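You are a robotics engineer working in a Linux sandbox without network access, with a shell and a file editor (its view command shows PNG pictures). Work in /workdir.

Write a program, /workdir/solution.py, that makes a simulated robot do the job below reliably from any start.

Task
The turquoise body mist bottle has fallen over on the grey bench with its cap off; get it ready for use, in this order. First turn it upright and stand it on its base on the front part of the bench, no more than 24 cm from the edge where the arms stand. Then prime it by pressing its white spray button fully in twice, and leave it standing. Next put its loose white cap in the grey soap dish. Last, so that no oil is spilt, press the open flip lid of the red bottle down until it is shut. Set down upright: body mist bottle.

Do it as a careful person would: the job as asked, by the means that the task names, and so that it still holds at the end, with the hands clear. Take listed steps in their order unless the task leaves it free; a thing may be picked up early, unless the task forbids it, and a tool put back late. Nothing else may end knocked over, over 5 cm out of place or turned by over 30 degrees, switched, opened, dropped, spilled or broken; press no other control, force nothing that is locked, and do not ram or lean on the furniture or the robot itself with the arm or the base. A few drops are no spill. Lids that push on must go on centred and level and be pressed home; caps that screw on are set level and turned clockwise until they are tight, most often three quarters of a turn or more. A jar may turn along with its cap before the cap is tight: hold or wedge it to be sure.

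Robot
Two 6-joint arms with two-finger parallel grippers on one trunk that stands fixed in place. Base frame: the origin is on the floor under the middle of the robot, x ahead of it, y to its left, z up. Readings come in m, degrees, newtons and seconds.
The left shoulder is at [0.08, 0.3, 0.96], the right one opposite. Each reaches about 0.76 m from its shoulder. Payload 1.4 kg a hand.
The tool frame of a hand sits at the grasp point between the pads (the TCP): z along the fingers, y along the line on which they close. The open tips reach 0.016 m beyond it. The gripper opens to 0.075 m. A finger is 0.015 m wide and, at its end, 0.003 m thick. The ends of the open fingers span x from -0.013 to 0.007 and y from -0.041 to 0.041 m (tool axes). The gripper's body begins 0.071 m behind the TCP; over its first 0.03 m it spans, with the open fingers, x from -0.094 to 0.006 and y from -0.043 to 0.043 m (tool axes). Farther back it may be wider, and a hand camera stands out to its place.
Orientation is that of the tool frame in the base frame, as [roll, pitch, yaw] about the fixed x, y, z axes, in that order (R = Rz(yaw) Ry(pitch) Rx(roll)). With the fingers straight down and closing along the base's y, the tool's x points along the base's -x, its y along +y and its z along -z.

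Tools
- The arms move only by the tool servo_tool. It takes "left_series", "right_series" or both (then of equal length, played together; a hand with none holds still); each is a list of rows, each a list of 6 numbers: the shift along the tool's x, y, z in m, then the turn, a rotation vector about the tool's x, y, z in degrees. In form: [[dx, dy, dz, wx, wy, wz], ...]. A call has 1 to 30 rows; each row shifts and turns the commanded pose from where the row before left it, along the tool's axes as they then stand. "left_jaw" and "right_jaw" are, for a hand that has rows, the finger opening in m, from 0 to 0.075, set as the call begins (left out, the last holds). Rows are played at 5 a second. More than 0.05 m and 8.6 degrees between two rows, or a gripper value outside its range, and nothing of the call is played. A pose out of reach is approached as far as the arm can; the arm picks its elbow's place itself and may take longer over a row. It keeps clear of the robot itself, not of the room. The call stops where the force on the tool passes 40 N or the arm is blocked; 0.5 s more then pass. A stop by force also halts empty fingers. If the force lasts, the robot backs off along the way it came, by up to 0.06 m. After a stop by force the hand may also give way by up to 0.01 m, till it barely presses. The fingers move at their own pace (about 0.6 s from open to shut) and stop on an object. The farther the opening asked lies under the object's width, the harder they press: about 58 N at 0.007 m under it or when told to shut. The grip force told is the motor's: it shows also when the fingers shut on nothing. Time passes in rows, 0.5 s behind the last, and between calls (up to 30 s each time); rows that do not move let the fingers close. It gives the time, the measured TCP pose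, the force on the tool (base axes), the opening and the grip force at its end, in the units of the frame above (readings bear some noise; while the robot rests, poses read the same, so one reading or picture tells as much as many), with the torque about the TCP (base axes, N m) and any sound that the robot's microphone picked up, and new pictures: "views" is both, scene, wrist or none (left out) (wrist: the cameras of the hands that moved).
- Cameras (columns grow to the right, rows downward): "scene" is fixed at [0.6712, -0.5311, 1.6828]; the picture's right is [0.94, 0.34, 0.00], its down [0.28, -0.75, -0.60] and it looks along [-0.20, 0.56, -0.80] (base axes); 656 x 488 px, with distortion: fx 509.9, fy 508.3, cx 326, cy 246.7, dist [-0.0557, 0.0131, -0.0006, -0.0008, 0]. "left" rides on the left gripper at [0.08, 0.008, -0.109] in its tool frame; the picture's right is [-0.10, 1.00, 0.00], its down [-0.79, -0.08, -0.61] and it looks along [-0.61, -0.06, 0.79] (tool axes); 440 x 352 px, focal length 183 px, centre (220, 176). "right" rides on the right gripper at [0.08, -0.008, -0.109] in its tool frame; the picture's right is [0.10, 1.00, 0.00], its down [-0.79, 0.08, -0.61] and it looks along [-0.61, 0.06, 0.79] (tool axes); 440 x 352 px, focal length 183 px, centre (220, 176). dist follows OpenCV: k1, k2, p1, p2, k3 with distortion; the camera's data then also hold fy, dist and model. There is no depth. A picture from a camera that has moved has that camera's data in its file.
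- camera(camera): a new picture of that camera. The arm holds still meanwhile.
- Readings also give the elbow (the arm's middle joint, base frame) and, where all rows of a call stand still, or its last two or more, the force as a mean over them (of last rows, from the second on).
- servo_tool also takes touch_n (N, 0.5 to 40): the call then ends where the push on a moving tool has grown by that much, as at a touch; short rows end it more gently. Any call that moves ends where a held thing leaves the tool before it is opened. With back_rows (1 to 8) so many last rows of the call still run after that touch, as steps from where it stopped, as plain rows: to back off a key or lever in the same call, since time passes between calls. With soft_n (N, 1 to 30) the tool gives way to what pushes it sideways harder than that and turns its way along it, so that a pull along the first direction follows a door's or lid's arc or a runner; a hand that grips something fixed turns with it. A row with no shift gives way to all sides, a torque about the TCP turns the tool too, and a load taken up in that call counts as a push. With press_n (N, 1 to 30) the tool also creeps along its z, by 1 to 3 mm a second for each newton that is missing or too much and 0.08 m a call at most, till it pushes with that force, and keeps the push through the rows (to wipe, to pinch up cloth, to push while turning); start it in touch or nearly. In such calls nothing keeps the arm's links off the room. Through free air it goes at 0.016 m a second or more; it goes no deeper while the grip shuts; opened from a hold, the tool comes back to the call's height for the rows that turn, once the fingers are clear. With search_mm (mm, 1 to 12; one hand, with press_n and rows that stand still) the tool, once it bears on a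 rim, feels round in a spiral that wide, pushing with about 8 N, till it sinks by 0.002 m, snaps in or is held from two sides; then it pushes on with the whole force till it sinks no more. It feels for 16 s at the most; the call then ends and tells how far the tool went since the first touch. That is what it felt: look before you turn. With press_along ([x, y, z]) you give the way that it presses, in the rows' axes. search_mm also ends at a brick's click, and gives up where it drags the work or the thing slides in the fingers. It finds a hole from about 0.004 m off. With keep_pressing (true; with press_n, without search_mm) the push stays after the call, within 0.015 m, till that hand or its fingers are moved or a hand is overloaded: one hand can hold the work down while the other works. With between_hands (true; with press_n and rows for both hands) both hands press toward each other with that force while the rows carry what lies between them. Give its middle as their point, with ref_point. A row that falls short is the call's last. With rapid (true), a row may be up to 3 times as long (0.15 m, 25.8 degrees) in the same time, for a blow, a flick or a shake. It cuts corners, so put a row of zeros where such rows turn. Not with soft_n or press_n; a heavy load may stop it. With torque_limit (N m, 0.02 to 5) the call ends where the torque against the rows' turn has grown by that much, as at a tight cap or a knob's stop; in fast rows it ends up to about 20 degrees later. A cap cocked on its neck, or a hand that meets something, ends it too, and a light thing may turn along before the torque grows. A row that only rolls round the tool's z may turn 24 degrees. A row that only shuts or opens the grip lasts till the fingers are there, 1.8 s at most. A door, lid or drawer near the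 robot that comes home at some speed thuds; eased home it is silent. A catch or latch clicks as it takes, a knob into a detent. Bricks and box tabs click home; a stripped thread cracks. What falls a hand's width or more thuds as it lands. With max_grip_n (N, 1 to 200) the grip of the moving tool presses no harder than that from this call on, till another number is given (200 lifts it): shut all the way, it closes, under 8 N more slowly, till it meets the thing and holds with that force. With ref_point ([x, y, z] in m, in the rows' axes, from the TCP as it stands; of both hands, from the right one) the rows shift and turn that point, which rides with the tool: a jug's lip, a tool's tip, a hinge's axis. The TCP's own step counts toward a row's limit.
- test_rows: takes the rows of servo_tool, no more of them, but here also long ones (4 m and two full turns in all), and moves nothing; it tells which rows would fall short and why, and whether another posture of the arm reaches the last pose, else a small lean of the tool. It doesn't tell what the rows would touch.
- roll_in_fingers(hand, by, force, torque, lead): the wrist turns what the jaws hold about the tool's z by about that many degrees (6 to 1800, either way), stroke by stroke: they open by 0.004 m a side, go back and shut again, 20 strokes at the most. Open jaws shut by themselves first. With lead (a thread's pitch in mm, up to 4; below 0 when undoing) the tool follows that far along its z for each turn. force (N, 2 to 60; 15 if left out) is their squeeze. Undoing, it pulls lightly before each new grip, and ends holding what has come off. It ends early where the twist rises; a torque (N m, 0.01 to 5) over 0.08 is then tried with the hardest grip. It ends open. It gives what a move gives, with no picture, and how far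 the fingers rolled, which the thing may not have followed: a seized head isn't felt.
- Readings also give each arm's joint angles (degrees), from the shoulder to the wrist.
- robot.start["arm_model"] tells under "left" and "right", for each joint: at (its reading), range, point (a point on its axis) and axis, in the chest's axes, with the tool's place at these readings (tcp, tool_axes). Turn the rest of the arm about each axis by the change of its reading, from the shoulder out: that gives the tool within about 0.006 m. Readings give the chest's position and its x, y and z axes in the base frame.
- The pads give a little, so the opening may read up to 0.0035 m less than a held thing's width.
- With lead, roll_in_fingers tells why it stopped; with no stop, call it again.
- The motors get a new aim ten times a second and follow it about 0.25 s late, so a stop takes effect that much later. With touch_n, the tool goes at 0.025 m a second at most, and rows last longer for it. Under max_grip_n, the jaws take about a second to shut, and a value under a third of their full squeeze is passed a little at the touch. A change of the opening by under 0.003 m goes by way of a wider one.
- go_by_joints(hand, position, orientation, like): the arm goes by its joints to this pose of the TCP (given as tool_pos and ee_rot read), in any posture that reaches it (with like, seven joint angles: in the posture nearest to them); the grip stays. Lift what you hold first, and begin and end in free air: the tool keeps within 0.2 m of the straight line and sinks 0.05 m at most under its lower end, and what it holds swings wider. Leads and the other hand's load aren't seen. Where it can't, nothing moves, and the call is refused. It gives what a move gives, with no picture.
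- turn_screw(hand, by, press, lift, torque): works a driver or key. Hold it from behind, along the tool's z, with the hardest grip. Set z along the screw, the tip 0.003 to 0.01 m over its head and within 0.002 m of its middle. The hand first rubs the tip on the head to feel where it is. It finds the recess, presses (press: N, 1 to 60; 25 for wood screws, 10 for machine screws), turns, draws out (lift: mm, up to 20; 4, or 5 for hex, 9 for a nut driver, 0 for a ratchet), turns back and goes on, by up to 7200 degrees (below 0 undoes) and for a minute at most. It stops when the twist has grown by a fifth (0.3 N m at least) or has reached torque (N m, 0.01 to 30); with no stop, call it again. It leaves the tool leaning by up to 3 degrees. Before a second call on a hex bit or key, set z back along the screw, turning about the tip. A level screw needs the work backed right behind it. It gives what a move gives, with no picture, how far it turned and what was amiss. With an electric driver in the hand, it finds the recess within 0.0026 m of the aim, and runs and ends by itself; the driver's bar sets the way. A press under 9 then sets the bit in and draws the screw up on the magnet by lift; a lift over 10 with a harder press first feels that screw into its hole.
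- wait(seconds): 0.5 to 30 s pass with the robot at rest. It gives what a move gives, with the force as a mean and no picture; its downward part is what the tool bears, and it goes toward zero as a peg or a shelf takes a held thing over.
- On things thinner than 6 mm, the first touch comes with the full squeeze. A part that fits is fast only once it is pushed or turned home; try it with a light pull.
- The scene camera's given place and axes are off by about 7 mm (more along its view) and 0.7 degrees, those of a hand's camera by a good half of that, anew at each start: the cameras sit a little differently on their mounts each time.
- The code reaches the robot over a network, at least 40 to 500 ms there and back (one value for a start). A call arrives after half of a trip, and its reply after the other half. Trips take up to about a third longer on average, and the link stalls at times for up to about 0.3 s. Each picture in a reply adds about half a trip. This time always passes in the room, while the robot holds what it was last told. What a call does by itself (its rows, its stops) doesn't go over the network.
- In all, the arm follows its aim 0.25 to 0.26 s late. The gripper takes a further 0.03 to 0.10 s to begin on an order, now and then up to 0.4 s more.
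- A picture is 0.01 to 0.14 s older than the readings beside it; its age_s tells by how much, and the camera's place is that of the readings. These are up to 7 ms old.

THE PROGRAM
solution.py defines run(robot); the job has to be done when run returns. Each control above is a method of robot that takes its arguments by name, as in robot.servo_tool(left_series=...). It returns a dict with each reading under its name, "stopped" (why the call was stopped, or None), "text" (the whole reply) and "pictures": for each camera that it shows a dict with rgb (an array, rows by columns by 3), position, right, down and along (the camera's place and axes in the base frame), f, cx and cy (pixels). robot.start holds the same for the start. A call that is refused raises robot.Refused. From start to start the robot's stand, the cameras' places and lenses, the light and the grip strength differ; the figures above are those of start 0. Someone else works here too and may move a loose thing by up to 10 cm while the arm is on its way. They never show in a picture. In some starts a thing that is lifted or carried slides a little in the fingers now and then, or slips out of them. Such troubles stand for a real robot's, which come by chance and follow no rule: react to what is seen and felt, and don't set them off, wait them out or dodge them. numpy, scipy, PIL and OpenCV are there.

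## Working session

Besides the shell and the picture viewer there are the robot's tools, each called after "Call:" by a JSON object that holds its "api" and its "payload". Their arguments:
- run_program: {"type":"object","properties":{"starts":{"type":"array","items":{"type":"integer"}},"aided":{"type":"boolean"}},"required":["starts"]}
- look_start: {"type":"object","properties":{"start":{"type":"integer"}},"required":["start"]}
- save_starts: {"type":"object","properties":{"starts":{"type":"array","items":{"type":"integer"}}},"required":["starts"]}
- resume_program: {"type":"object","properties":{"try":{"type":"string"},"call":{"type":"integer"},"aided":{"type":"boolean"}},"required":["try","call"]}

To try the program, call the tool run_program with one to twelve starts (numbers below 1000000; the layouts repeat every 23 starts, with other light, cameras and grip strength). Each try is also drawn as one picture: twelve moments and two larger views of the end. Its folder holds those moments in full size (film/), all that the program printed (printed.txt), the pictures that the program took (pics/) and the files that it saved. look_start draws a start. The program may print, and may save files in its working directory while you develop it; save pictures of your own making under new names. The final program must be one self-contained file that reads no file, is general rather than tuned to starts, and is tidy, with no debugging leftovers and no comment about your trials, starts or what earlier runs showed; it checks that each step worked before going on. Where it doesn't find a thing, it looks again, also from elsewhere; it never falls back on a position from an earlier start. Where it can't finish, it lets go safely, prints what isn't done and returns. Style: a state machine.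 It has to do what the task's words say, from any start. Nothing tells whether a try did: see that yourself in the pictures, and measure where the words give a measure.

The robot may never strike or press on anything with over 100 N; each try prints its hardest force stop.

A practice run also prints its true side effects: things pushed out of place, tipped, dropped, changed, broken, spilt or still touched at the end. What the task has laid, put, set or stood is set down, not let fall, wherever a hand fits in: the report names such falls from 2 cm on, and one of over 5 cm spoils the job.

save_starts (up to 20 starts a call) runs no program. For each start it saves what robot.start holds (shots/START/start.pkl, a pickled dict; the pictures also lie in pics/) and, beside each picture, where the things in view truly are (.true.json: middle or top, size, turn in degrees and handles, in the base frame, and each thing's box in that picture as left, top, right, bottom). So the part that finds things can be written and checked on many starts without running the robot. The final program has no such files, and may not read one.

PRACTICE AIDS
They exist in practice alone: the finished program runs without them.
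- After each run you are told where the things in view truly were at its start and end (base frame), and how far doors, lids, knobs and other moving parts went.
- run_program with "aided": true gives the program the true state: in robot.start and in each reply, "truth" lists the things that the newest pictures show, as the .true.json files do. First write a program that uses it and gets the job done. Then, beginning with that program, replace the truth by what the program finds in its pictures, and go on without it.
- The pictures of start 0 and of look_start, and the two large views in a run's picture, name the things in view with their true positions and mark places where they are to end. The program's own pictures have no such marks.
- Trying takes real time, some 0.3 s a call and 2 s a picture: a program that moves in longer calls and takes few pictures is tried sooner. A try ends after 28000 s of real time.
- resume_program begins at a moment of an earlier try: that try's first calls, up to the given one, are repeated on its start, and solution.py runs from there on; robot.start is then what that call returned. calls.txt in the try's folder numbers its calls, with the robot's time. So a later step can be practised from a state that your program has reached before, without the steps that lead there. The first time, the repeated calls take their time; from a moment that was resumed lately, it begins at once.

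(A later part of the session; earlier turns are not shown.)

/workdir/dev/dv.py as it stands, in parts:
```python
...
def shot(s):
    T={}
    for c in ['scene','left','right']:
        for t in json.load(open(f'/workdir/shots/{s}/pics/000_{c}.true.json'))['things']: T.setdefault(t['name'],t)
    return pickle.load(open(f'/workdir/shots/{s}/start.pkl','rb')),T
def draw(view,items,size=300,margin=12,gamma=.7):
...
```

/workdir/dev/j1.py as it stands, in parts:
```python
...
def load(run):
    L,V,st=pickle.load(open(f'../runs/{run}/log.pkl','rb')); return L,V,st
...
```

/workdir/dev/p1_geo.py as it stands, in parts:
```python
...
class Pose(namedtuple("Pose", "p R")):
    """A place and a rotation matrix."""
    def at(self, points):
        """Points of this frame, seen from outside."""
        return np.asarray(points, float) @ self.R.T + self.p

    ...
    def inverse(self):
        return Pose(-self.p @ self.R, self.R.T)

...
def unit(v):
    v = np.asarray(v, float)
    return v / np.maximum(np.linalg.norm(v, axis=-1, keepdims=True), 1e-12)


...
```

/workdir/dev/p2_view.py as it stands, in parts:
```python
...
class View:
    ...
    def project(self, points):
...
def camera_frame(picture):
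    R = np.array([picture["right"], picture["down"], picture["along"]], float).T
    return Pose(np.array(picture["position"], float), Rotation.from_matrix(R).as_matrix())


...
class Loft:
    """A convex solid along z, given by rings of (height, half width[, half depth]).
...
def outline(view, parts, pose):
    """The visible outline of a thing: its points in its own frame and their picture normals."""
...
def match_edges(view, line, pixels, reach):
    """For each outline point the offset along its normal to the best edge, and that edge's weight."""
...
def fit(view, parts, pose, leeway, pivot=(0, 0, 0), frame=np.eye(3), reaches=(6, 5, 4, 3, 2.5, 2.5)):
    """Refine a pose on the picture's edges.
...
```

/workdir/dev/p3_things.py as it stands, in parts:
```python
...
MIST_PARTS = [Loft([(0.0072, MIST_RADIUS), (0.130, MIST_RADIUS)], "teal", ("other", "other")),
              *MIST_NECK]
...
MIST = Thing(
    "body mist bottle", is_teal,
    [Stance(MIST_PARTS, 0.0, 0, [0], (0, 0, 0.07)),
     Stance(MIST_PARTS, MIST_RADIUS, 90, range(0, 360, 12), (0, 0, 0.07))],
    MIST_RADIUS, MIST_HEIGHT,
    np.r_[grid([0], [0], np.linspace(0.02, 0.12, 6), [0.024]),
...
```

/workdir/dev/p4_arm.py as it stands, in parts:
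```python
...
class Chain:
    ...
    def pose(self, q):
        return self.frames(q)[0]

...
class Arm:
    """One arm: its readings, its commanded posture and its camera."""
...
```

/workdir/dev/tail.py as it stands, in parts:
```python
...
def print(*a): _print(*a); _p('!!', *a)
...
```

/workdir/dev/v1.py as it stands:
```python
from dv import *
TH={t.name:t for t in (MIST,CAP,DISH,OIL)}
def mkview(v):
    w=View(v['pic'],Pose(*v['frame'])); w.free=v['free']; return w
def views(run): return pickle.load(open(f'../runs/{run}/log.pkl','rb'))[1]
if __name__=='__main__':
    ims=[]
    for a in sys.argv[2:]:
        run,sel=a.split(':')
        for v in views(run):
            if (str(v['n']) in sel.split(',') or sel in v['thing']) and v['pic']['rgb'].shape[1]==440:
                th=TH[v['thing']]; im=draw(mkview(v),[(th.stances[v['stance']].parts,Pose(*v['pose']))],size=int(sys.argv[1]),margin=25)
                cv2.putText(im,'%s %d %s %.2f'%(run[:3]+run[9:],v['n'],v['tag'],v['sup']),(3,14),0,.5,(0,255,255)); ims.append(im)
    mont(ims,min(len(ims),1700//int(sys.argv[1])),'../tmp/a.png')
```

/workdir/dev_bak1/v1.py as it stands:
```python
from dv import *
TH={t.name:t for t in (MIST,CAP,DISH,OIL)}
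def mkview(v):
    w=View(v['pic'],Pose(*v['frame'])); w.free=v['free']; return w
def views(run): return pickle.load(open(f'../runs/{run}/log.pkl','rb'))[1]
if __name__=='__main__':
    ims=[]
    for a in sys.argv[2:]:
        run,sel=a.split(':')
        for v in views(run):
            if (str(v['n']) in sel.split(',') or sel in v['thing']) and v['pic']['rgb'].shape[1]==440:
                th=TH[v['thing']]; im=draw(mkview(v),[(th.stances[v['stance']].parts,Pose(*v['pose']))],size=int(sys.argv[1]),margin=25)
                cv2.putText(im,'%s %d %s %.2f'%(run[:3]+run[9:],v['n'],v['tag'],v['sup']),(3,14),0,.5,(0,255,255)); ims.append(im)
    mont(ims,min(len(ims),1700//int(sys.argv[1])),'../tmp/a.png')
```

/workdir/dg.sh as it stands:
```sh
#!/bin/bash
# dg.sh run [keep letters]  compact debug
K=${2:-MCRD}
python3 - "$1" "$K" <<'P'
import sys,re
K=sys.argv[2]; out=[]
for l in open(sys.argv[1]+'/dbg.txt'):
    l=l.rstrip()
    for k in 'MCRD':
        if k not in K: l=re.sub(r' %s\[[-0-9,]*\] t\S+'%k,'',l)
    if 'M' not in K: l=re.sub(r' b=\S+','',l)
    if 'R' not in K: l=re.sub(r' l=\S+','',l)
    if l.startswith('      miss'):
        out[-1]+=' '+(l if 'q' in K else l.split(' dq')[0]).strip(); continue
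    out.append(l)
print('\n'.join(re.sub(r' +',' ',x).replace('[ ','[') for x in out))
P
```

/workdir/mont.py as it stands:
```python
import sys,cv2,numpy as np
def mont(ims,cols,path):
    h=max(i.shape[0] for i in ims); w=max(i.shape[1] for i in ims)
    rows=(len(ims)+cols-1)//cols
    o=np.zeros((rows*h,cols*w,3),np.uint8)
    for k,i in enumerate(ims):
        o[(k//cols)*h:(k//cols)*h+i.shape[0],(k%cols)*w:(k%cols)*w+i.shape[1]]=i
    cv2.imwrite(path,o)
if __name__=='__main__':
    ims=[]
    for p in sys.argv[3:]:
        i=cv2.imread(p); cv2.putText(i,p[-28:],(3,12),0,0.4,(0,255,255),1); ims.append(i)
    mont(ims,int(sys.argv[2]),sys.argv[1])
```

Call:
{"api": "run_program", "payload": {"starts": [3,4,5], "aided": true}}

```text
start 3: the program ran to its end; ended at 217 s after 114 calls; force stops 0; side effects: none; picture: runs/019_start3/film.png
truly, at the start (base frame, m): body mist bottle middle [0.549, 0.18, 0.872], turned -90.0 degrees; bench front top [0.598, -0.05, 0.85], turned -180.0 degrees; body mist spray button middle [0.456, 0.18, 0.872], slid to -0.0 (shut 0.0, open 0.005); spray cap middle [0.57, -0.16, 0.874], turned -180.0 degrees; soap dish middle [0.67, -0.25, 0.862], turned -180.0 degrees; hair oil flip lid middle [0.67, -0.047, 1.031], turned to 60.0 degrees (shut 0.0, open 150.0); soap sliver middle [0.67, -0.25, 0.863], turned -174.0 degrees; hair oil bottle middle [0.67, -0.06, 0.932], turned 0.0 degrees; top bench drawer middle [0.727, 0.452, 0.729], slid to -0.0 (shut 0.0, open 0.475); rolled towel middle [0.619, -0.385, 0.513], turned -87.0 degrees
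truly, at the end (base frame, m): body mist bottle middle [0.551, 0.267, 0.931], turned 13.0 degrees; bench front top [0.598, -0.05, 0.85], turned -180.0 degrees; body mist spray button middle [0.551, 0.267, 1.024], slid to -0.0 (shut 0.0, open 0.005); spray cap middle [0.57, -0.16, 0.874], turned -180.0 degrees; soap dish middle [0.67, -0.25, 0.862], turned -180.0 degrees; hair oil flip lid middle [0.67, -0.047, 1.031], turned to 60.0 degrees (shut 0.0, open 150.0); soap sliver middle [0.67, -0.25, 0.863], turned -174.0 degrees; hair oil bottle middle [0.67, -0.06, 0.932], turned 0.0 degrees
truly, parts that move: body mist spray button slides from 0 (shut) to 5 (open) mm: -0 at the start, -0 to -0 on the way, -0 at the end; hair oil flip lid turns from 0 (shut) to 150 (open) degrees: 60 at the start, 60 to 60 on the way, 60 at the end; top bench drawer slides from 0 (shut) to 475 (open) mm: -0 at the start, -0 to -0 on the way, -0 at the end; second bench drawer slides from 0 (shut) to 475 (open) mm: 0 at the start, 0 to 0 on the way, 0 at the end
The job is done.

start 4: the program ran to its end; ended at 403 s after 168 calls; force stops 0; side effects: body mist button was pressed out of turn; picture: runs/019_start4/film.png
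truly, at the start (base frame, m): body mist bottle middle [0.599, 0.23, 0.872], turned -90.0 degrees; bench front top [0.648, 0.0, 0.85], turned -180.0 degrees; body mist spray button middle [0.506, 0.23, 0.872], slid to -0.0 (shut 0.0, open 0.005); spray cap middle [0.62, -0.11, 0.874], turned -180.0 degrees; soap dish middle [0.72, -0.2, 0.862], turned -180.0 degrees; hair oil flip lid middle [0.72, 0.003, 1.031], turned to 60.0 degrees (shut 0.0, open 150.0); soap sliver middle [0.72, -0.2, 0.863], turned -174.0 degrees; hair oil bottle middle [0.72, -0.01, 0.932], turned 0.0 degrees
truly, at the end (base frame, m): body mist bottle middle [0.593, 0.262, 0.931], turned -76.0 degrees; bench front top [0.648, 0.0, 0.85], turned -180.0 degrees; body mist spray button middle [0.593, 0.262, 1.024], slid to -0.0 (shut 0.0, open 0.005); spray cap middle [0.62, -0.11, 0.874], turned -180.0 degrees; soap dish middle [0.72, -0.2, 0.862], turned -180.0 degrees; hair oil flip lid middle [0.72, 0.003, 1.031], turned to 60.0 degrees (shut 0.0, open 150.0); soap sliver middle [0.72, -0.2, 0.863], turned -174.0 degrees
truly, parts that move: body mist spray button slides from 0 (shut) to 5 (open) mm: -0 at the start, -0 to -0 on the way, -0 at the end; hair oil flip lid turns from 0 (shut) to 150 (open) degrees: 60 at the start, 60 to 60 on the way, 60 at the end; top bench drawer slides from 0 (shut) to 475 (open) mm: -0 at the start, -0 to -0 on the way, -0 at the end; second bench drawer slides from 0 (shut) to 475 (open) mm: 0 at the start, 0 to 0 on the way, 0 at the end
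prime: the left arm cannot reach that far
prime: the left arm cannot reach that far
prime: the left arm cannot reach that far
prime: the left arm cannot reach that far
prime: the left arm cannot reach that far
prime: the left arm cannot reach that far
prime: the left arm cannot reach that far
Not done: priming it.

start 5: the program ran to its end; ended at 232 s after 117 calls; force stops 0; side effects: none; picture: runs/019_start5/film.png
truly, at the start (base frame, m): body mist bottle middle [0.549, 0.23, 0.872], turned -90.0 degrees; bench front top [0.598, 0.0, 0.85], turned -180.0 degrees; body mist spray button middle [0.456, 0.23, 0.872], slid to -0.0 (shut 0.0, open 0.005); spray cap middle [0.57, -0.11, 0.874], turned -180.0 degrees; soap dish middle [0.67, -0.2, 0.862], turned -180.0 degrees; hair oil flip lid middle [0.67, 0.003, 1.031], turned to 60.0 degrees (shut 0.0, open 150.0); soap sliver middle [0.67, -0.2, 0.863], turned -174.0 degrees; hair oil bottle middle [0.67, -0.01, 0.932], turned 0.0 degrees; top bench drawer middle [0.727, 0.502, 0.729], slid to -0.0 (shut 0.0, open 0.475)
truly, at the end (base frame, m): body mist bottle middle [0.546, 0.331, 0.931], turned 149.0 degrees; bench front top [0.598, 0.0, 0.85], turned -180.0 degrees; body mist spray button middle [0.546, 0.331, 1.024], slid to -0.0 (shut 0.0, open 0.005); spray cap middle [0.57, -0.11, 0.874], turned -180.0 degrees; soap dish middle [0.67, -0.2, 0.862], turned -180.0 degrees; hair oil flip lid middle [0.67, 0.003, 1.031], turned to 60.0 degrees (shut 0.0, open 150.0); soap sliver middle [0.67, -0.2, 0.863], turned -174.0 degrees
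truly, parts that move: body mist spray button slides from 0 (shut) to 5 (open) mm: -0 at the start, -0 to -0 on the way, -0 at the end; hair oil flip lid turns from 0 (shut) to 150 (open) degrees: 60 at the start, 60 to 60 on the way, 60 at the end; top bench drawer slides from 0 (shut) to 475 (open) mm: -0 at the start, -0 to -0 on the way, -0 at the end; second bench drawer slides from 0 (shut) to 475 (open) mm: 0 at the start, 0 to 0 on the way, 0 at the end
The job is done.
```

```bash
cd /workdir; grep -h PROBE runs/019_start3/dbg.txt runs/019_start5/dbg.txt runs/019_start4/dbg.txt| sed 's/  */ /g'; ./sm.py 019; ./dg.sh runs/019_start4 M | sed -n 8,62p | grep -v "search" | cut -c1-170
```

```text
PROBE -3 above [-2.8 0.3 5.4] down [ 0.1 -0.6 3.8] seen [-2.3 0.8 2.9] sup 0.70 M[552,267,931] t1 C[570,-160,874]
PROBE -7 above [-7.4 0.2 4.1] down [-6. 0.2 3.1] seen [-6. 0.7 2.2] sup 0.68 M[551,267,931] t1 C[570,-160,874]
PROBE -11 above [-11.1 0.6 5.1] down [-9.8 0.5 2.8] seen [-8. 2.5 1.6] sup 0.73 M[551,267,931] t0 C[570,-160,874]
PROBE -15 above [-14.3 0.5 5. ] down [-13.1 0.8 1.7] seen [-11.1 0.8 -0.2] sup 0.67 M[551,267,931] t0 C[570,-160,874]
PROBE 1 above [1.7 0. 6.4] down [ 3.4 -0.6 -0.7] seen [ 6.1 -0.6 -0.9] sup 0.73 M[550,267,931] t0 C[570,-160,874]
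PROBE 4 above [4.1 0.4 3. ] down [ 5.7 -0.7 -2.5] seen [ 8.4 -1.2 -3.4] sup 0.68 M[551,267,931] t0 C[570,-160,874]
PROBE 7 above [ 7. -0.5 5.9] down [ 7.6 -0.8 -2.2] seen [ 8.9 -0.2 -4.5] sup 0.69 M[551,267,931] t0 C[570,-160,874]
PROBE 10 above [ 9.8 -0.3 4.4] down [10. -0.5 -4.8] seen [11.8 -0.6 -4.2] sup 0.71 M[551,267,931] t0 C[570,-160,874]
PROBE -3 above [-3. 0.4 4.8] down [-1.8 0.1 2.2] seen [-4.3 1.8 2.4] sup 0.67 M[546,331,931] t0 C[570,-110,874]
PROBE -7 above [-7.5 -1.3 4.4] down [-5.5 -0.8 2. ] seen [-4.2 -1.4 0. ] sup 0.66 M[546,331,931] t0 C[570,-110,874]
PROBE -11 above [-11. -1. 3.7] down [-9.6 -1.1 1.4] seen [-8. -1.1 -1. ] sup 0.67 M[546,331,931] t0 C[570,-110,874]
PROBE -15 above [-14.9 -1.8 5.6] down [-14.4 -0.8 -1.7] seen [-12.8 -1.4 -4.2] sup 0.69 M[546,331,931] t0 C[570,-110,874]
PROBE 1 above [ 0.4 -0.3 3.4] down [ 3. -0.1 3. ] seen [ 1.3 -0.8 1.5] sup 0.65 M[547,331,931] t1 C[570,-110,874]
PROBE 4 above [3.9 0.1 4. ] down [ 6.4 0.2 -0.6] seen [ 6.5 0.2 -1.2] sup 0.65 M[546,331,931] t0 C[570,-110,874]
PROBE 7 above [6.7 0.1 4.9] down [ 7.9 0.3 -4.3] seen [ 9.3 -0.7 -5.2] sup 0.67 M[545,331,931] t0 C[570,-110,874]
PROBE 10 above [9.1 0.8 1.4] down [ 9.7 0.3 -7.5] seen [10.4 0.4 -8.2] sup 0.67 M[546,331,931] t0 C[570,-110,874]
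PROBE -3 above [-1.7 -0.5 6. ] down [ 1.2 -0.4 5.1] seen [-2.3 2.1 0.9] sup 0.73 M[594,244,931] t1 C[620,-110,874]
PROBE -7 above [-7.4 0.3 3.6] down [-10.6 0.9 -3.4] seen [-6.3 0.2 2.6] sup 0.77 M[592,244,931] t0 C[620,-110,874]
PROBE -11 above [-10.6 1.1 8. ] down [-10.8 1.1 -0.1] seen [-4.9 0.5 5. ] sup 0.80 M[592,244,931] t0 C[620,-110,874]
PROBE -15 above [-14.9 1.5 3.2] down [-13.3 1.2 -2.6] seen [-10.9 1.3 -0.2] sup 0.72 M[593,244,931] t1 C[620,-110,874]
PROBE 1 above [-0.2 -0.6 5.1] down [ 5.9 -0.6 1. ] seen [ 1.2 -1.1 0.6] sup 0.78 M[595,244,932] t2 C[620,-110,874]
019_start3 body  rel t3->t0 d[2, -3, -1] | cap-dish [-100, 90, 12] | btn  mt 1 | lid  rt 0 | minsup 0.67
019_start4 body  rel t1->t0 d[1, 1, 0]; body  rel t7->t0 d[12, 1, -2] | cap-dish [-100, 90, 12] | btn  mt 2 | lid  rt 0 | minsup 0.70
019_start5 body  rel t5->t0 d[1, 6, -1] | cap-dish [-100, 90, 12] | btn  mt 1 | lid  rt 0 | minsup 0.65
 track body mist bottle st1 sup0.85 seen0.96 p[679. 229. 852.] tilt86.3 az178 err[-1.2 2. -15.2]
 8 t20 pick_mist/take/close_in/glide l n6 [557.6 233.1 924.1] g75.0 | M[599,230,872] t90 b=-0.0 miss [0.2 -0.5 0.3]
 9 t23 pick_mist/take/close_in/glide l n10 [580. 232.6 890.1] g75.0 | M[599,230,872] t90 b=-0.0 miss [-0.6 -0.1 -0.5]
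 track body mist bottle st1 sup0.70 seen1.00 p[684. 231. 854.] tilt86.3 az178 err[3.9 4.1 -12.9]
 11 t26 pick_mist/take/close_in/glide l n5 [584.5 234. 892.6] g75.0 | M[599,230,872] t90 b=-0.0 miss [-1.2 -0.7 -0.3]
 12 t28 pick_mist/take/close_in/glide l n10 [608.8 233.4 860.7] g75.0 | M[599,230,872] t90 b=-0.0 miss [-0.1 -0.5 1. ]
 13 t31 pick_mist/take/grip l n6 [612.3 232.8 861.5] g44.0 | M[600,228,872] t90 b=-0.0
 14 t33 pick_mist/take/glide l n8 [605.7 234. 870.1] g44.0 | M[593,229,880] t87 b=-0.0 miss [-6.6 1.2 -16.4]
 15 t36 pick_mist/take/settle l n12 [611.2 232.9 885.3] g44.0 | M[598,231,896] t90 b=-0.0 miss [-1.1 0.1 -1.2]
 16 t44 stand_mist/set_mist_down/carry l n30 [591.4 227.5 953.1] g44.0 | M[582,224,961] t19 b=-0.0
 17 t47 stand_mist/set_mist_down/carry l n12 [597.6 243.1 949.7] g44.0 | M[589,241,957] t1 b=-0.0 miss [1.5 1.5 0. ]
 held body mist bottle st1 sup0.67 seen0.88 p[596. 239. 875.] tilt2.4 az45 err[9.8 0.5 -1.5]
 slid [3. -0.6 3.8] swung 3.6
 19 t50 stand_mist/set_mist_down/lower_onto/glide l n7 [597.1 242.7 940.8] g44.0 | M[590,244,948] t1 b=-0.0 miss [1.3 1.2 4.1]
 20 t53 stand_mist/set_mist_down/lower_onto/settle l n12 [596.6 242.5 937.1] g44.0 | M[589,243,945] t2 b=-0.0 miss [0.8 1. 0.4]
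 21 t55 stand_mist/set_mist_down/lower_onto/lower/glide l n5 [597.4 243.8 933.3] g44.0 | M[590,243,941] t2 b=-0.0 miss [0.8 1.3 1.2]
 22 t57 stand_mist/set_mist_down/lower_onto/lower/glide l n5 [597.4 243.3 929.3] g44.0 | M[590,243,937] t2 b=-0.0 miss [0.8 0.8 2.2]
 23 t58 stand_mist/set_mist_down/lower_onto/lower/glide l n5 [597.3 242.6 924.1] g44.0 | M[590,243,932] t2 b=-0.0 miss [0.7 0.1 2. ]
 24 t60 stand_mist/set_mist_down/lower_onto/lower/glide l n5 [597.8 242.7 923.8] g44.0 | M[591,243,931] t2 b=-0.0 miss [1.2 0.2 6.7]
 25 t62 stand_mist/set_mist_down/lower_onto/lower/glide l n5 [598.3 242.4 923.5] g44.0 | M[591,243,931] t1 b=-0.0 miss [1.7 -0.1 11.4]
 held body mist bottle st1 sup0.66 seen0.88 p[597. 241. 848.] tilt2.1 az-9 err[8.4 -2.3 -1.8]
 slid [-0.1 0. -0.1] swung 0.1
 27 t65 stand_mist/set_mist_down/let_go/grip l n6 [599.1 242. 920.2] g74.9 | M[592,244,931] t0 b=-0.0
 28 t68 stand_mist/set_mist_down/let_go/draw_back l n14 [586.9 283. 972.3] g74.9 | M[592,244,931] t0 b=-0.0 miss [2.3 -3.2 4.2]
 29 t75 review/park/travel l n30 [344.5 326.2 932.3] g74.9 | M[592,244,931] t0 b=-0.0
 30 t77 review/park/travel l n4 [342.8 329. 932.4] g74.9 | M[592,244,931] t0 b=-0.0 miss [2.8 -1. 2.4]
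 32 t83 _prime/approach/travel l n17 [548.1 254.7 1100.5] g0.0 | M[592,244,931] t0 b=-0.0 miss [-0.3 0.5 0.4]
 track body mist bottle st0 sup0.78 seen0.70 p[577. 250. 830.] tilt6.1 az-0 err[-6.7 3.5 -20.5]
 34 t87 _prime/close_in/glide l n7 [556.7 247.7 1083.2] g0.0 | M[592,244,931] t0 b=-0.0 miss [-0.9 0.6 1.3]
 35 t89 _prime/close_in/glide l n8 [574.3 245.9 1064.4] g0.0 | M[592,244,931] t0 b=-0.0 miss [-1.9 0.6 2. ]
 track body mist bottle st0 sup0.77 seen0.82 p[579. 249. 836.] tilt6.3 az-0 err[-4.5 3.2 -14. ]
!! prime: the left arm cannot reach that far
 37 t92 recover/draw_back l n10 [559.5 247.1 1097.2] g0.0 | M[592,244,931] t0 b=-0.0 miss [3.9 -0.7 -9.3]
 38 t98 review/park/travel l n22 [343.6 330.8 936.3] g0.0 | M[592,244,931] t0 b=-0.0 miss [3.6 0.8 6.3]
 40 t106 _prime/approach/travel l n24 [546.7 254. 1095. ] g0.0 | M[592,244,931] t0 b=-0.0 miss [-1.8 -0.2 -5. ]
 track body mist bottle st0 sup0.78 seen0.72 p[578. 250. 830.] tilt5.8 az-0 err[-6. 3.6 -20.2]
 42 t110 _prime/close_in/glide l n7 [556.9 248. 1083.5] g0.0 | M[592,244,931] t0 b=-0.0 miss [-0.6 0.7 1.4]
 43 t112 _prime/close_in/glide l n8 [574.7 245.3 1063. ] g0.0 | M[592,244,931] t0 b=-0.0 miss [-1.5 -0.1 0.3]
 track body mist bottle st0 sup0.77 seen0.82 p[580. 249. 836.] tilt5.9 az-0 err[-3.9 3.3 -14.1]
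 45 t116 _prime/close_in/glide l n9 [596.5 243.6 1046. ] g0.0 | M[592,244,931] t0 b=-0.0 miss [-0.5 -0.9 -3.3]
 track body mist bottle st0 sup0.77 seen0.80 p[578. 251. 835.] tilt7.4 az-0 err[-3.9 5.3 -15.6]
 47 t119 _prime/glide l n9 [593.4 244.8 1049. ] g0.0 | M[592,244,931] t0 b=-0.0 miss [0.1 -2.6 8.8]
 48 t122 _prime/settle l n12 [594.7 247.3 1038.1] g0.0 | M[593,244,931] t1 b=-0.0 miss [1.4 -0.1 -2.1]
 49 t125 _prime/settle l n12 [594.3 247.4 1038.2] g0.0 | M[592,244,931] t0 b=-0.0 miss [1. -0. -2.]
 50 t128 _prime/settle l n12 [592.3 247.5 1038. ] g0.0 | M[592,244,931] t0 b=-0.0 miss [-1. 0.1 -2.2]
 51 t130 _prime/glide l n6 [594.5 246.7 1037.2] g0.0 | M[593,244,931] t0 b=-0.0 miss [1.2 -0.7 1. ]
 52 t133 _prime/glide l n9 [596.9 246.8 1036.2] g0.0 | M[594,244,931] t1 b=-0.0 miss [3.6 -0.6 9. ]
```

```bash
cd /workdir; ./dg.sh runs/019_start4 M | sed -n '63,400p' | grep -v "search [rsc]" | grep -v "_prime/glide\|_prime/settle\|_prime/draw\|park\|lower/glide" | cut -c1-150 | sed -n 18,75p; cat runs/019_start4/calls.txt | cut -c1-200 | sed -n 1,3p
```

```text
 99 t229 pick_mist/take/approach/travel l n16 [551. 283.4 944.6] g75.0 | M[580,250,872] t90 b=-0.0 miss [0.2 2. -1. ]
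 track body mist bottle st1 sup0.80 seen1.00 p[644. 198. 858.] tilt87.6 az145 err[-2.5 -5. -10.9]
101 t234 pick_mist/take/close_in/glide l n6 [544.3 270.2 925.5] g75.0 | M[580,250,872] t90 b=-0.0 miss [-0.2 1.8 -2.7]
102 t237 pick_mist/take/close_in/glide l n10 [562.7 255.6 895.6] g75.0 | M[580,250,872] t90 b=-0.0 miss [-0.8 0.6 0.5]
 track body mist bottle st1 sup0.74 seen1.00 p[648. 201. 858.] tilt87.5 az145 err[2.2 -2.5 -10.2]
104 t240 pick_mist/take/close_in/glide l n10 [586.4 244.5 862.8] g75.0 | M[580,250,872] t90 b=-0.0 miss [-0.7 0.5 0.3]
105 t242 pick_mist/take/grip l n6 [587.9 244.4 863. ] g44.0 | M[578,248,872] t90 b=-0.0
106 t245 pick_mist/take/glide l n8 [581.4 244.9 874.1] g44.0 | M[572,249,882] t88 b=-0.0 miss [-6.5 0.5 -13.9]
107 t248 pick_mist/take/settle l n12 [587.4 244.8 887.2] g44.0 | M[577,249,896] t89 b=-0.0 miss [-0.5 0.4 -0.8]
108 t255 stand_mist/set_mist_down/carry l n30 [594.2 268.9 956.7] g44.0 | M[580,266,971] t10 b=-0.0
109 t257 stand_mist/set_mist_down/carry l n7 [594.4 263.6 953.6] g44.0 | M[580,260,969] t6 b=-0.0 miss [2. -3.4 1.4]
 held body mist bottle st1 sup0.63 seen0.86 p[594. 265. 878.] tilt1.4 az-74 err[14.4 3.1 -10.3]
 slid [1.1 -0.2 1.5] swung 2.6
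111 t260 stand_mist/set_mist_down/lower_onto/glide l n7 [593.6 266.7 940.5] g44.0 | M[580,261,955] t6 b=-0.0 miss [0.5 -1.7 1.3]
 held body mist bottle st1 sup0.66 seen0.86 p[595. 268. 842.] tilt1.3 az-78 err[14.2 5.5 -10.5]
 slid [0.2 -0.3 0.2] swung 0.1
120 t275 stand_mist/set_mist_down/let_go/grip l n6 [595.6 267.8 915.8] g74.9 | M[593,262,931] t0 b=-0.0
121 t279 stand_mist/set_mist_down/let_go/draw_back l n14 [573.4 226. 965.5] g74.9 | M[593,262,931] t0 b=-0.0 miss [1.7 0.5 4.5]
 search body mist bottle st0 sup0.75 seen1.00 p[602. 271. 847.] tilt1.0 az-0 err[7.6 7.7 -2.7]
125 t295 _prime/approach/travel l n24 [549.4 273.4 1100. ] g0.0 | M[593,262,931] t0 b=-0.0 miss [0.7 2.6 0. ]
 track body mist bottle st0 sup0.79 seen0.70 p[581. 267. 830.] tilt4.6 az-0 err[-5.7 2.5 -20.3]
127 t299 _prime/close_in/glide l n6 [556.3 265.1 1083.4] g0.0 | M[593,262,931] t0 b=-0.0 miss [0.3 1.4 1.1]
128 t301 _prime/close_in/glide l n8 [574.1 262.7 1064. ] g0.0 | M[593,262,931] t0 b=-0.0 miss [-0.6 0.3 1.2]
 track body mist bottle st0 sup0.75 seen0.82 p[579. 267. 836.] tilt6.3 az-0 err[-5.1 3.4 -14.1]
130 t304 _prime/close_in/glide l n5 [578.9 263.5 1065.8] g0.0 | M[593,262,931] t0 b=-0.0 miss [-0.2 -0.5 -2.6]
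!! prime: the left arm cannot reach that far
131 t306 recover/draw_back l n10 [565.2 264.8 1098.3] g0.0 | M[593,262,931] t0 b=-0.0 miss [5.4 -0.2 -9.4]
 search body mist bottle st0 sup0.75 seen1.00 p[602. 271. 847.] tilt1.0 az-0 err[7.6 7.6 -2.7]
134 t317 _prime/approach/travel l n17 [549.3 271.3 1097.6] g0.0 | M[593,262,931] t0 b=-0.0 miss [0.7 0.5 -2.5]
 track body mist bottle st0 sup0.79 seen0.71 p[583. 266. 830.] tilt4.1 az0 err[-4.7 2. -20.2]
136 t322 _prime/close_in/glide l n7 [555.1 264.4 1084.2] g0.0 | M[593,262,931] t0 b=-0.0 miss [-1. 0.7 1.8]
137 t324 _prime/close_in/glide l n8 [572.2 262.4 1064.9] g0.0 | M[593,262,931] t0 b=-0.0 miss [-2.6 0. 1.9]
 track body mist bottle st0 sup0.76 seen0.82 p[579. 266. 836.] tilt6.1 az0 err[-5.2 2. -14.4]
139 t327 _prime/close_in/glide l n5 [577.7 263. 1064.9] g0.0 | M[593,262,931] t0 b=-0.0 miss [-0.8 0.3 -3.2]
!! prime: the left arm cannot reach that far
140 t330 recover/draw_back l n10 [563.9 263.8 1097.4] g0.0 | M[593,262,931] t0 b=-0.0 miss [5.1 -0.6 -9.5]
 search body mist bottle st0 sup0.76 seen1.00 p[601. 271. 847.] tilt1.0 az-0 err[7.5 7.8 -2.8]
143 t341 _prime/approach/travel l n17 [548.6 272.9 1097.3] g0.0 | M[593,262,931] t0 b=-0.0 miss [0. 1.9 -2.6]
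 track body mist bottle st0 sup0.78 seen0.71 p[578. 267. 830.] tilt5.8 az-0 err[-6.9 2.3 -20.2]
145 t345 _prime/close_in/glide l n7 [556.6 262.9 1082.5] g0.0 | M[593,262,931] t0 b=-0.0 miss [-0.9 -0.2 0.3]
146 t348 _prime/close_in/glide l n8 [575.4 262.4 1064.6] g0.0 | M[593,262,931] t0 b=-0.0 miss [-0.8 0.6 1.8]
 track body mist bottle st0 sup0.76 seen0.82 p[581. 266. 836.] tilt5.6 az-0 err[-4.2 2.6 -14.1]
!! prime: the left arm cannot reach that far
148 t352 recover/draw_back l n11 [557.5 264.2 1105. ] g0.0 | M[593,262,931] t0 b=-0.0 miss [4.2 0.3 -8.6]
 search body mist bottle st0 sup0.75 seen1.00 p[601. 271. 847.] tilt1.0 az-0 err[7.5 7.8 -2.8]
151 t363 _prime/approach/travel l n17 [548.2 273.5 1096.1] g0.0 | M[593,262,931] t0 b=-0.0 miss [-0.4 2.5 -3.8]
 track body mist bottle st0 sup0.80 seen0.72 p[578. 267. 830.] tilt6.1 az0 err[-7. 2.7 -20.2]
153 t367 _prime/close_in/glide l n7 [558.8 265.3 1083.7] g0.0 | M[593,262,931] t0 b=-0.0 miss [0.6 2. 1.6]
154 t369 _prime/close_in/glide l n8 [576.5 262.2 1063. ] g0.0 | M[593,262,931] t0 b=-0.0 miss [-0.5 0.1 0.3]
 track body mist bottle st0 sup0.78 seen0.81 p[580. 266. 837.] tilt6.1 az0 err[-4.7 2.7 -13.5]
156 t372 _prime/close_in/glide l n5 [579.7 263.3 1065. ] g0.0 | M[593,262,931] t0 b=-0.0 miss [0.8 -0.3 -4.1]
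!! prime: the left arm cannot reach that far
157 t375 recover/draw_back l n10 [564.1 263.6 1103.3] g0.0 | M[593,262,931] t0 b=-0.0 miss [3.5 -1.1 -3.6]
 search body mist bottle st0 sup0.75 seen1.00 p[602. 270. 847.] tilt1.0 az-0 err[7.7 7.5 -2.6]
160 t386 _prime/approach/travel l n17 [547.3 271.9 1096.4] g0.0 | M[593,262,931] t0 b=-0.0 miss [-1.4 1.3 -3.7]
 track body mist bottle st0 sup0.78 seen0.71 p[582. 266. 830.] tilt4.1 az0 err[-5.2 2.1 -20.2]
162 t389 _prime/close_in/glide l n7 [554.1 265.1 1082.9] g0.0 | M[593,262,931] t0 b=-0.0 miss [-1.3 1.4 0.5]
163 t391 _prime/close_in/glide l n8 [573.7 262.6 1063.2] g0.0 | M[593,262,931] t0 b=-0.0 miss [-0.4 0.2 0.2]
1 1.0 s go_by_joints
2 4.0 s servo_tool
3 4.9 s go_by_joints
```

```bash
cd /workdir; ./dg.sh runs/019_start4 M | grep -n "" | sed -n '100,135p' | cut -c1-160
```

```text
100: 90 t209 _prime/settle l n14 [600.5 243.8 1047.4] g0.0 | M[592,244,931] t0 b=-0.0 miss [0.8 -1.1 1.8]
101: 91 t211 _prime/glide l n6 [598.5 244.4 1041.7] g0.0 | M[592,244,931] t0 b=-0.0 miss [-1.2 -0.5 0.1]
102: 92 t213 _prime/glide l n9 [604.2 244.4 1037.5] g0.0 | M[595,244,932] t2 b=-0.0 miss [4.5 -0.5 4.9]
103: track body mist bottle st0 sup0.78 seen0.70 p[582. 251. 841.] tilt8.4 az-0 err[-1.4 4.3 -10.6]
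104:PROBE 1 above [-0.2 -0.6 5.1] down [5.9 -0.6 1. ] seen [1.2 -1.1 0.6] sup 0.78 M[595,244,932] t2 C[620,-110,874]
105: 95 t217 _prime/glide l n8 [605.9 244.4 1040.4] g0.0 | M[594,244,931] t1 b=-0.0 miss [6.2 -0.5 -4.2]
106: track body mist bottle st0 sup0.79 seen0.71 p[585. 251. 844.] tilt8.0 az-1 err[1.7 4.1 -6.8]
107:!! prime: the left arm cannot reach that far
108: 97 t223 review/park/travel l n23 [335.9 328.1 925.4] g0.0 click | M[580,250,872] t90 b=-0.0 miss [-4.1 -1.9 -4.6]
109: search body mist bottle st1 sup0.82 seen1.00 p[657. 213. 871.] tilt90.4 az147 err[9.1 6.7 -1.1]
110: search red bottle st2 sup0.79 seen1.00 p[728. -1. 848.] tilt0.7 az0 err[7.9 8. -2.5]
111: search soap dish st0 sup0.68 seen1.00 p[729. -193. 849.] tilt0.1 az0 err[8.9 7.4 -1. ]
112: search cap st0 sup0.68 seen1.00 p[630. -105. 850.] tilt0.1 az0 err[9.8 5.2 0.4]
113: 99 t229 pick_mist/take/approach/travel l n16 [551. 283.4 944.6] g75.0 | M[580,250,872] t90 b=-0.0 miss [0.2 2. -1. ]
114: track body mist bottle st1 sup0.80 seen1.00 p[644. 198. 858.] tilt87.6 az145 err[-2.5 -5. -10.9]
115:101 t234 pick_mist/take/close_in/glide l n6 [544.3 270.2 925.5] g75.0 | M[580,250,872] t90 b=-0.0 miss [-0.2 1.8 -2.7]
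116:102 t237 pick_mist/take/close_in/glide l n10 [562.7 255.6 895.6] g75.0 | M[580,250,872] t90 b=-0.0 miss [-0.8 0.6 0.5]
117: track body mist bottle st1 sup0.74 seen1.00 p[648. 201. 858.] tilt87.5 az145 err[2.2 -2.5 -10.2]
118:104 t240 pick_mist/take/close_in/glide l n10 [586.4 244.5 862.8] g75.0 | M[580,250,872] t90 b=-0.0 miss [-0.7 0.5 0.3]
119:105 t242 pick_mist/take/grip l n6 [587.9 244.4 863. ] g44.0 | M[578,248,872] t90 b=-0.0
120:106 t245 pick_mist/take/glide l n8 [581.4 244.9 874.1] g44.0 | M[572,249,882] t88 b=-0.0 miss [-6.5 0.5 -13.9]
121:107 t248 pick_mist/take/settle l n12 [587.4 244.8 887.2] g44.0 | M[577,249,896] t89 b=-0.0 miss [-0.5 0.4 -0.8]
122:108 t255 stand_mist/set_mist_down/carry l n30 [594.2 268.9 956.7] g44.0 | M[580,266,971] t10 b=-0.0
123:109 t257 stand_mist/set_mist_down/carry l n7 [594.4 263.6 953.6] g44.0 | M[580,260,969] t6 b=-0.0 miss [2. -3.4 1.4]
124: held body mist bottle st1 sup0.63 seen0.86 p[594. 265. 878.] tilt1.4 az-74 err[14.4 3.1 -10.3]
125: slid [1.1 -0.2 1.5] swung 2.6
126:111 t260 stand_mist/set_mist_down/lower_onto/glide l n7 [593.6 266.7 940.5] g44.0 | M[580,261,955] t6 b=-0.0 miss [0.5 -1.7 1.3]
127:112 t262 stand_mist/set_mist_down/lower_onto/lower/glide l n5 [592.8 265.2 933. ] g44.0 | M[579,261,948] t5 b=-0.0 miss [-0.8 -1.5 -2.5]
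128:113 t264 stand_mist/set_mist_down/lower_onto/lower/glide l n5 [593.9 265.8 932.4] g44.0 | M[580,261,947] t6 b=-0.0 miss [0.3 -0.9 1.9]
129:114 t265 stand_mist/set_mist_down/lower_onto/lower/glide l n5 [593.4 266.2 928. ] g44.0 | M[580,261,943] t6 b=-0.0 miss [-0.2 -0.5 2.5]
130:115 t267 stand_mist/set_mist_down/lower_onto/lower/glide l n5 [593.7 265.7 922.3] g44.0 | M[580,261,937] t6 b=-0.0 miss [0.1 -1. 1.8]
131:116 t269 stand_mist/set_mist_down/lower_onto/lower/glide l n5 [594. 266.4 917.8] g44.0 | M[580,261,933] t6 b=-0.0 miss [0.4 -0.3 2.3]
132:117 t271 stand_mist/set_mist_down/lower_onto/lower/glide l n5 [594.7 266.3 917.9] g44.0 | M[581,261,933] t6 b=-0.0 miss [1.1 -0.4 7.4]
133:118 t272 stand_mist/set_mist_down/lower_onto/lower/glide l n5 [595.3 266.8 917.4] g44.0 | M[581,261,933] t7 b=-0.0 miss [1.7 0.1 11.9]
134: held body mist bottle st1 sup0.66 seen0.86 p[595. 268. 842.] tilt1.3 az-78 err[14.2 5.5 -10.5]
135: slid [0.2 -0.3 0.2] swung 0.1
```

```bash
cd /workdir/dev; cat > t9.py <<'E'
from dv import *
A=[]
for s in range(40):
    st,T=shot(s)
    class R: start=st
    for side in ('left','right'):
        a=Arm(R,side); g=a.pose.inverse()@camera_frame(st['pictures'][side]); A.append(np.r_[(a.mount.p-g.p)@g.R*1000,st['pictures'][side]['f']])
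A=np.array(A); print(A.mean(0),A.std(0),A.std(0)/9, (np.abs(A[:,:3]).sum(1)==0).sum())
E
python3 t9.py; cat > t10.py <<'E'
from dv import *
from v1 import mkview,views
ims=[]
for run in ('019_start3','019_start5','019_start4'):
    V=[v for v in views(run) if v['tag']=='track' and v['stance']==0]
    for v in V[3:5] if run!='019_start4' else V[5:7]:
        w=mkview(v); P=Pose(*v['pose']); size=520
        c=w.project(P.at([0,0,.158])); h=48; k=size/2/h
        M=np.array([[k,0,size/2-k*c[0]],[0,k,size/2-k*c[1]]])
        im=cv2.warpAffine((255*np.clip(v['pic']['rgb'][...,::-1]/255,0,1)**.8).astype(np.uint8),M,(size,size),flags=cv2.INTER_CUBIC)
        l=outline(w,MIST_PARTS,P)
        for u in w.project(P.at(l.points)): cv2.circle(im,tuple(int(a) for a in np.round((u-c)*k+size/2)),1,(0,255,0),-1)
        ims.append(im[::-1,::-1].copy())
mont(ims,3,'../tmp/a.png')
E
python3 t10.py
```

```text
[  0.027    0.0406  -0.1057 183.4   ] [2.8463 2.8968 3.9915 0.    ] [0.3163 0.3219 0.4435 0.    ] 0
```

View /workdir/tmp/a.png

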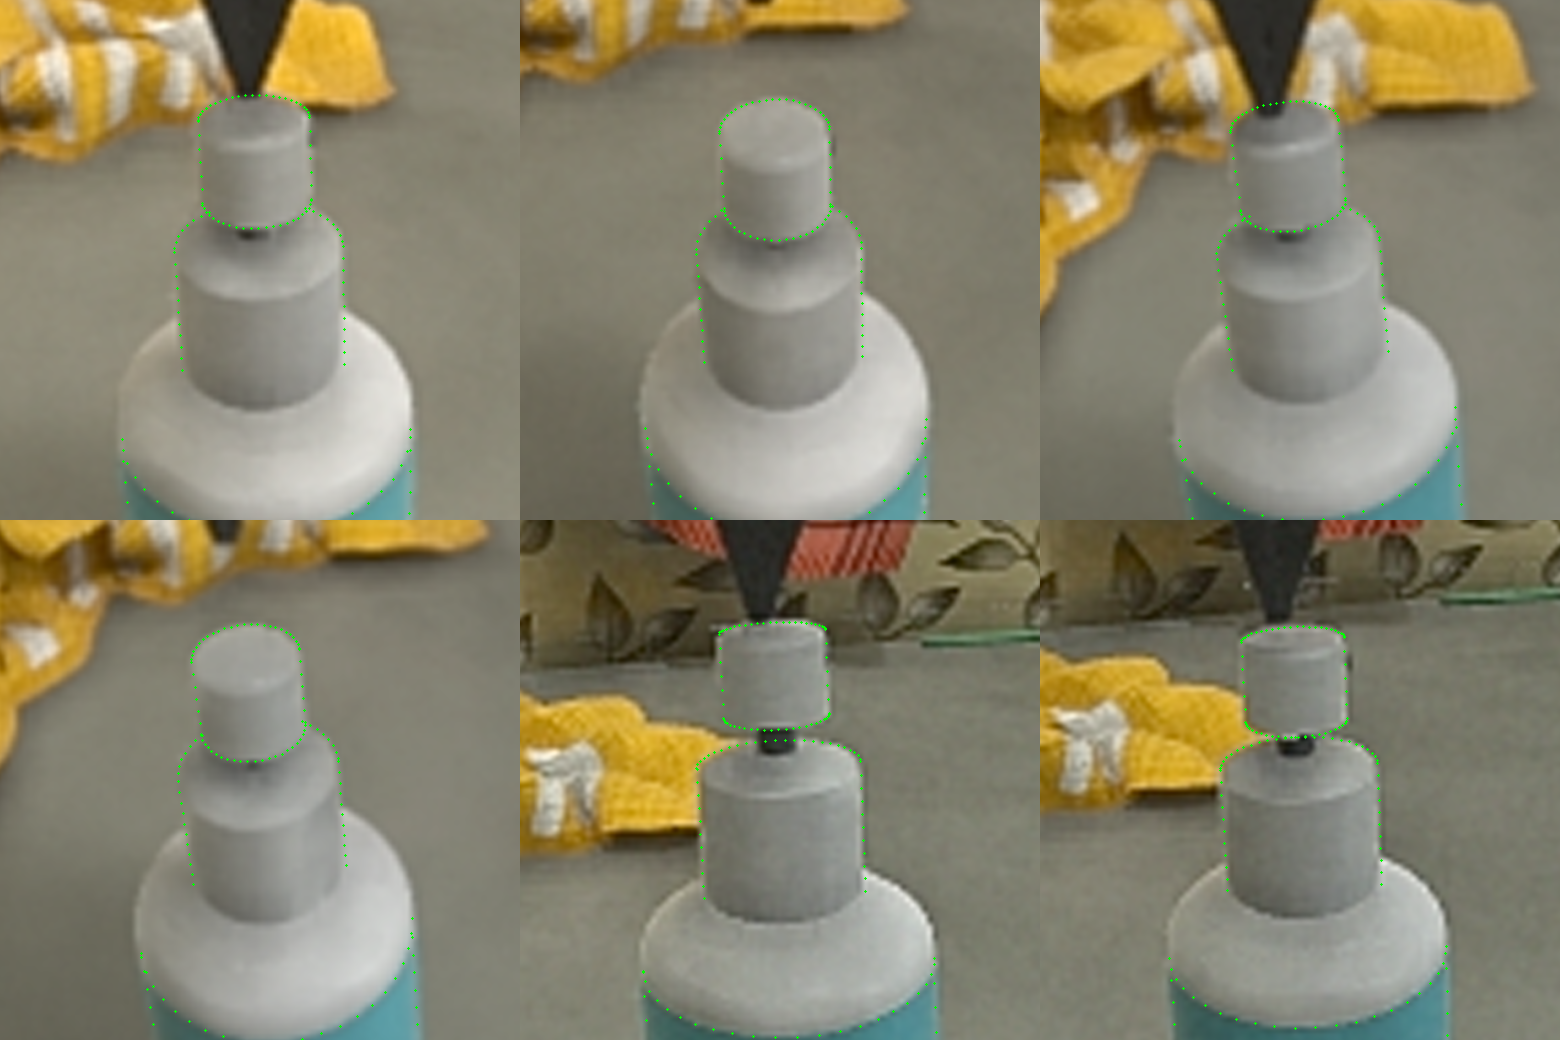

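```bash
cd /workdir/dev; cat > c3.py <<'E'
# bundle calibration of the mist bottle's shape
from dv import *
from v1 import mkview
names='rL z0 z1 rN zN rB zB pxT pxA'.split()
x0=np.array([.0225,.0072,.130,.0125,.1605,.008,.168,0,0])
def parts(x):
    return [Loft([(x[1],x[0]),(x[2],x[0])],'teal',('other','other')),Loft([(.14,x[3]),(x[4],x[3])],'any',('hidden','same'),step=.002),Loft([(x[6],x[5]),(.181,x[5])],'any',step=.002)]
data=[]
for d in sorted(glob.glob('../runs/01[489]_*')):
    V=pickle.load(open(d+'/log.pkl','rb'))[1]; cnt=Counter()
    for v in V:
        if v['tag']=='track' and v['thing']==MIST.name and v['sup']>.6 and cnt[v['stance']]<3: cnt[v['stance']]+=1; data.append([mkview(v),Pose(*v['pose']),v['stance'],Pose(*v['pose'])])
def step(x,free,which):
    H=np.zeros((9,9)); g=np.zeros(9); P=parts(x); rms=[]; sh=[]
    for it in data:
        w,pose,st,p0=it
        f=fit(w,P,pose,(.03,.03,.03,6,6,.1) if st==0 else (.03,.03,.03,6,6,6),pivot=(0,0,.09),reaches=(3,2.5)); pose=it[1]=f.pose
        if st==0: sh.append((pose.at([0,0,.181])-p0.at([0,0,.181]))*1000)
        if st not in which: continue
        l=outline(w,P,pose); px=w.project(pose.at(l.points)); off,wt=match_edges(w,l,px,2.5)
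        pts=l.points; z=pts[:,2]; rad=unit(pts*[1,1,0]); lab=z<x[2]+1e-5; btn=z>x[6]-1e-5; nk=~lab&~btn; ez=np.array([0,0,1.])
        D=[rad*lab[:,None],ez*(abs(z-x[1])<1e-5)[:,None],ez*(abs(z-x[2])<1e-5)[:,None],rad*nk[:,None],ez*(abs(z-x[4])<1e-5)[:,None],rad*btn[:,None],ez*(abs(z-x[6])<1e-5)[:,None]]
        D+=[np.tile(e,(len(z),1)) for e in np.eye(3)]+[np.cross(e,pts) for e in np.eye(3)[:2]]
        J=np.stack([np.sum((w.project(pose.at(pts+1e-5*d))-px)*l.normals,1)/1e-5 for d in D],1)
        Js=np.c_[J[:,:7],lab,~lab]; Jp=J[:,7:]; W=wt/(1+(off/.6)**2)**2
        A=np.linalg.inv((Jp.T*W)@Jp+1e-3*np.eye(5)); B=(Js.T*W)@Jp
        H+=(Js.T*W)@Js-B@A@B.T; g+=(Js.T*W)@off-B@A@(Jp.T*W)@off; rms.append(f.support)
    dx=np.zeros(9); dx[free]=np.linalg.solve(H[np.ix_(free,free)],g[free])
    return dx,np.mean(rms),np.mean(sh,0),np.std(sh,0)
for which in ((1,),(0,1)):
  for free in ([0,2,3,4,5,6],):
    x=x0.copy()
    for k in range(4):
        dx,s,m,sd=step(x,free,which); x[:7]+=dx[:7]
    print(which,dict(zip(names,(x[:7]*1000).round(2).tolist())),'sup %.3f'%s,'button shift',m.round(1),sd.round(1))
    print('   with px bias',(step(x,free+[7,8],which)[0]*([1000]*7+[1,1])).round(2))
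E
python3 c3.py
```

```text
(1,) {'rL': 21.7, 'z0': 7.2, 'z1': 134.85, 'rN': 11.7, 'zN': 161.57, 'rB': 7.64, 'zB': 169.99} sup 0.789 button shift [-12.7   0.9   6.6] [1.7 1.4 1.3]
   with px bias [-0.2   0.   -0.04 -0.13  0.11 -0.09  0.13  0.13  0.1 ]
(0, 1) {'rL': 21.71, 'z0': 7.2, 'z1': 133.65, 'rN': 11.77, 'zN': 161.29, 'rB': 7.65, 'zB': 169.54} sup 0.735 button shift [-10.4   0.6   5.4] [1.4 1.1 1. ]
   with px bias [-0.22  0.   -0.06  0.01  0.06  0.02  0.08  0.15 -0.13]
```

```bash
cd /workdir/dev; sed -i 's/for free in (\[0,2,3,4,5,6\],)/for free in ([1,2,3,4,5,6],)/; s/for k in range(4)/for k in range(6)/' c3.py; python3 c3.py
```

```text
(1,) {'rL': 22.5, 'z0': 0.8, 'z1': 133.24, 'rN': 12.12, 'zN': 160.89, 'rB': 7.92, 'zB': 169.62} sup 0.791 button shift [-8.2  0.6  3.9] [1.1 0.9 0.8]
   with px bias [ 0.   -1.52 -0.51 -0.01 -0.09 -0.02  0.    0.13  0.09]
(0, 1) {'rL': 22.5, 'z0': 0.73, 'z1': 132.01, 'rN': 12.19, 'zN': 160.59, 'rB': 7.93, 'zB': 169.19} sup 0.738 button shift [-5.7  0.4  2.7] [0.7 0.6 0.6]
   with px bias [ 0.   -1.67 -0.58  0.13 -0.15  0.1  -0.07  0.15 -0.13]
```

```bash
cd /workdir/dev; cat > t10.py <<'E'
from dv import *
from v1 import mkview,views
ims=[]
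new=[Loft([(0.001,.0225),(.132,.0225)],'teal',('other','other')),Loft([(.14,.0122),(.1606,.0122)],'any',('hidden','same'),step=.002),Loft([(.1692,.0079),(.181,.0079)],'any',step=.002)]
for run in ('019_start3','019_start5'):
    V=[v for v in views(run) if v['thing']==MIST.name]
    for v in [V[0],V[1],[v for v in V if v['stance']==0][0]]:
        w=mkview(v); P=Pose(*v['pose']); f=fit(w,new,P,(.01,.01,.01,1,1,1),(0,0,.09)); print(v['tag'],v['sup'],f.support,(f.pose.at([0,0,.081])-v['truth']['body mist bottle']['centre'])*1000,(P.at([0,0,.081])-v['truth']['body mist bottle']['centre'])*1000)
        ims.append(draw(w,[(new,f.pose)],480,8))
mont(ims,3,'../tmp/a.png')
E
python3 t10.py
```

```text
search 0.8679765971144736 0.7770432424774875 [-9.1312  4.3919 -0.468 ] [-9.4936  3.9021  0.3543]
track 0.8415428475272189 0.8551390674745674 [ 3.7251 -8.2715 16.3153] [ 5.9994 -8.4434 15.4832]
search 0.7338436640150013 0.7194387128278469 [-15.3879   8.7066  -3.7695] [-12.1786   4.1483  -0.911 ]
search 0.8395608189088991 0.7635949078304319 [11.6325  4.3772 -3.7384] [12.4457  4.393  -1.3916]
track 0.8049830113481479 0.8185287821462885 [-0.237  -3.7423  0.1489] [ 0.9766 -3.8033 -0.4139]
search 0.6965561686063632 0.6772288331909695 [12.5463  4.744   3.1764] [12.6175  4.7401  0.4665]
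```

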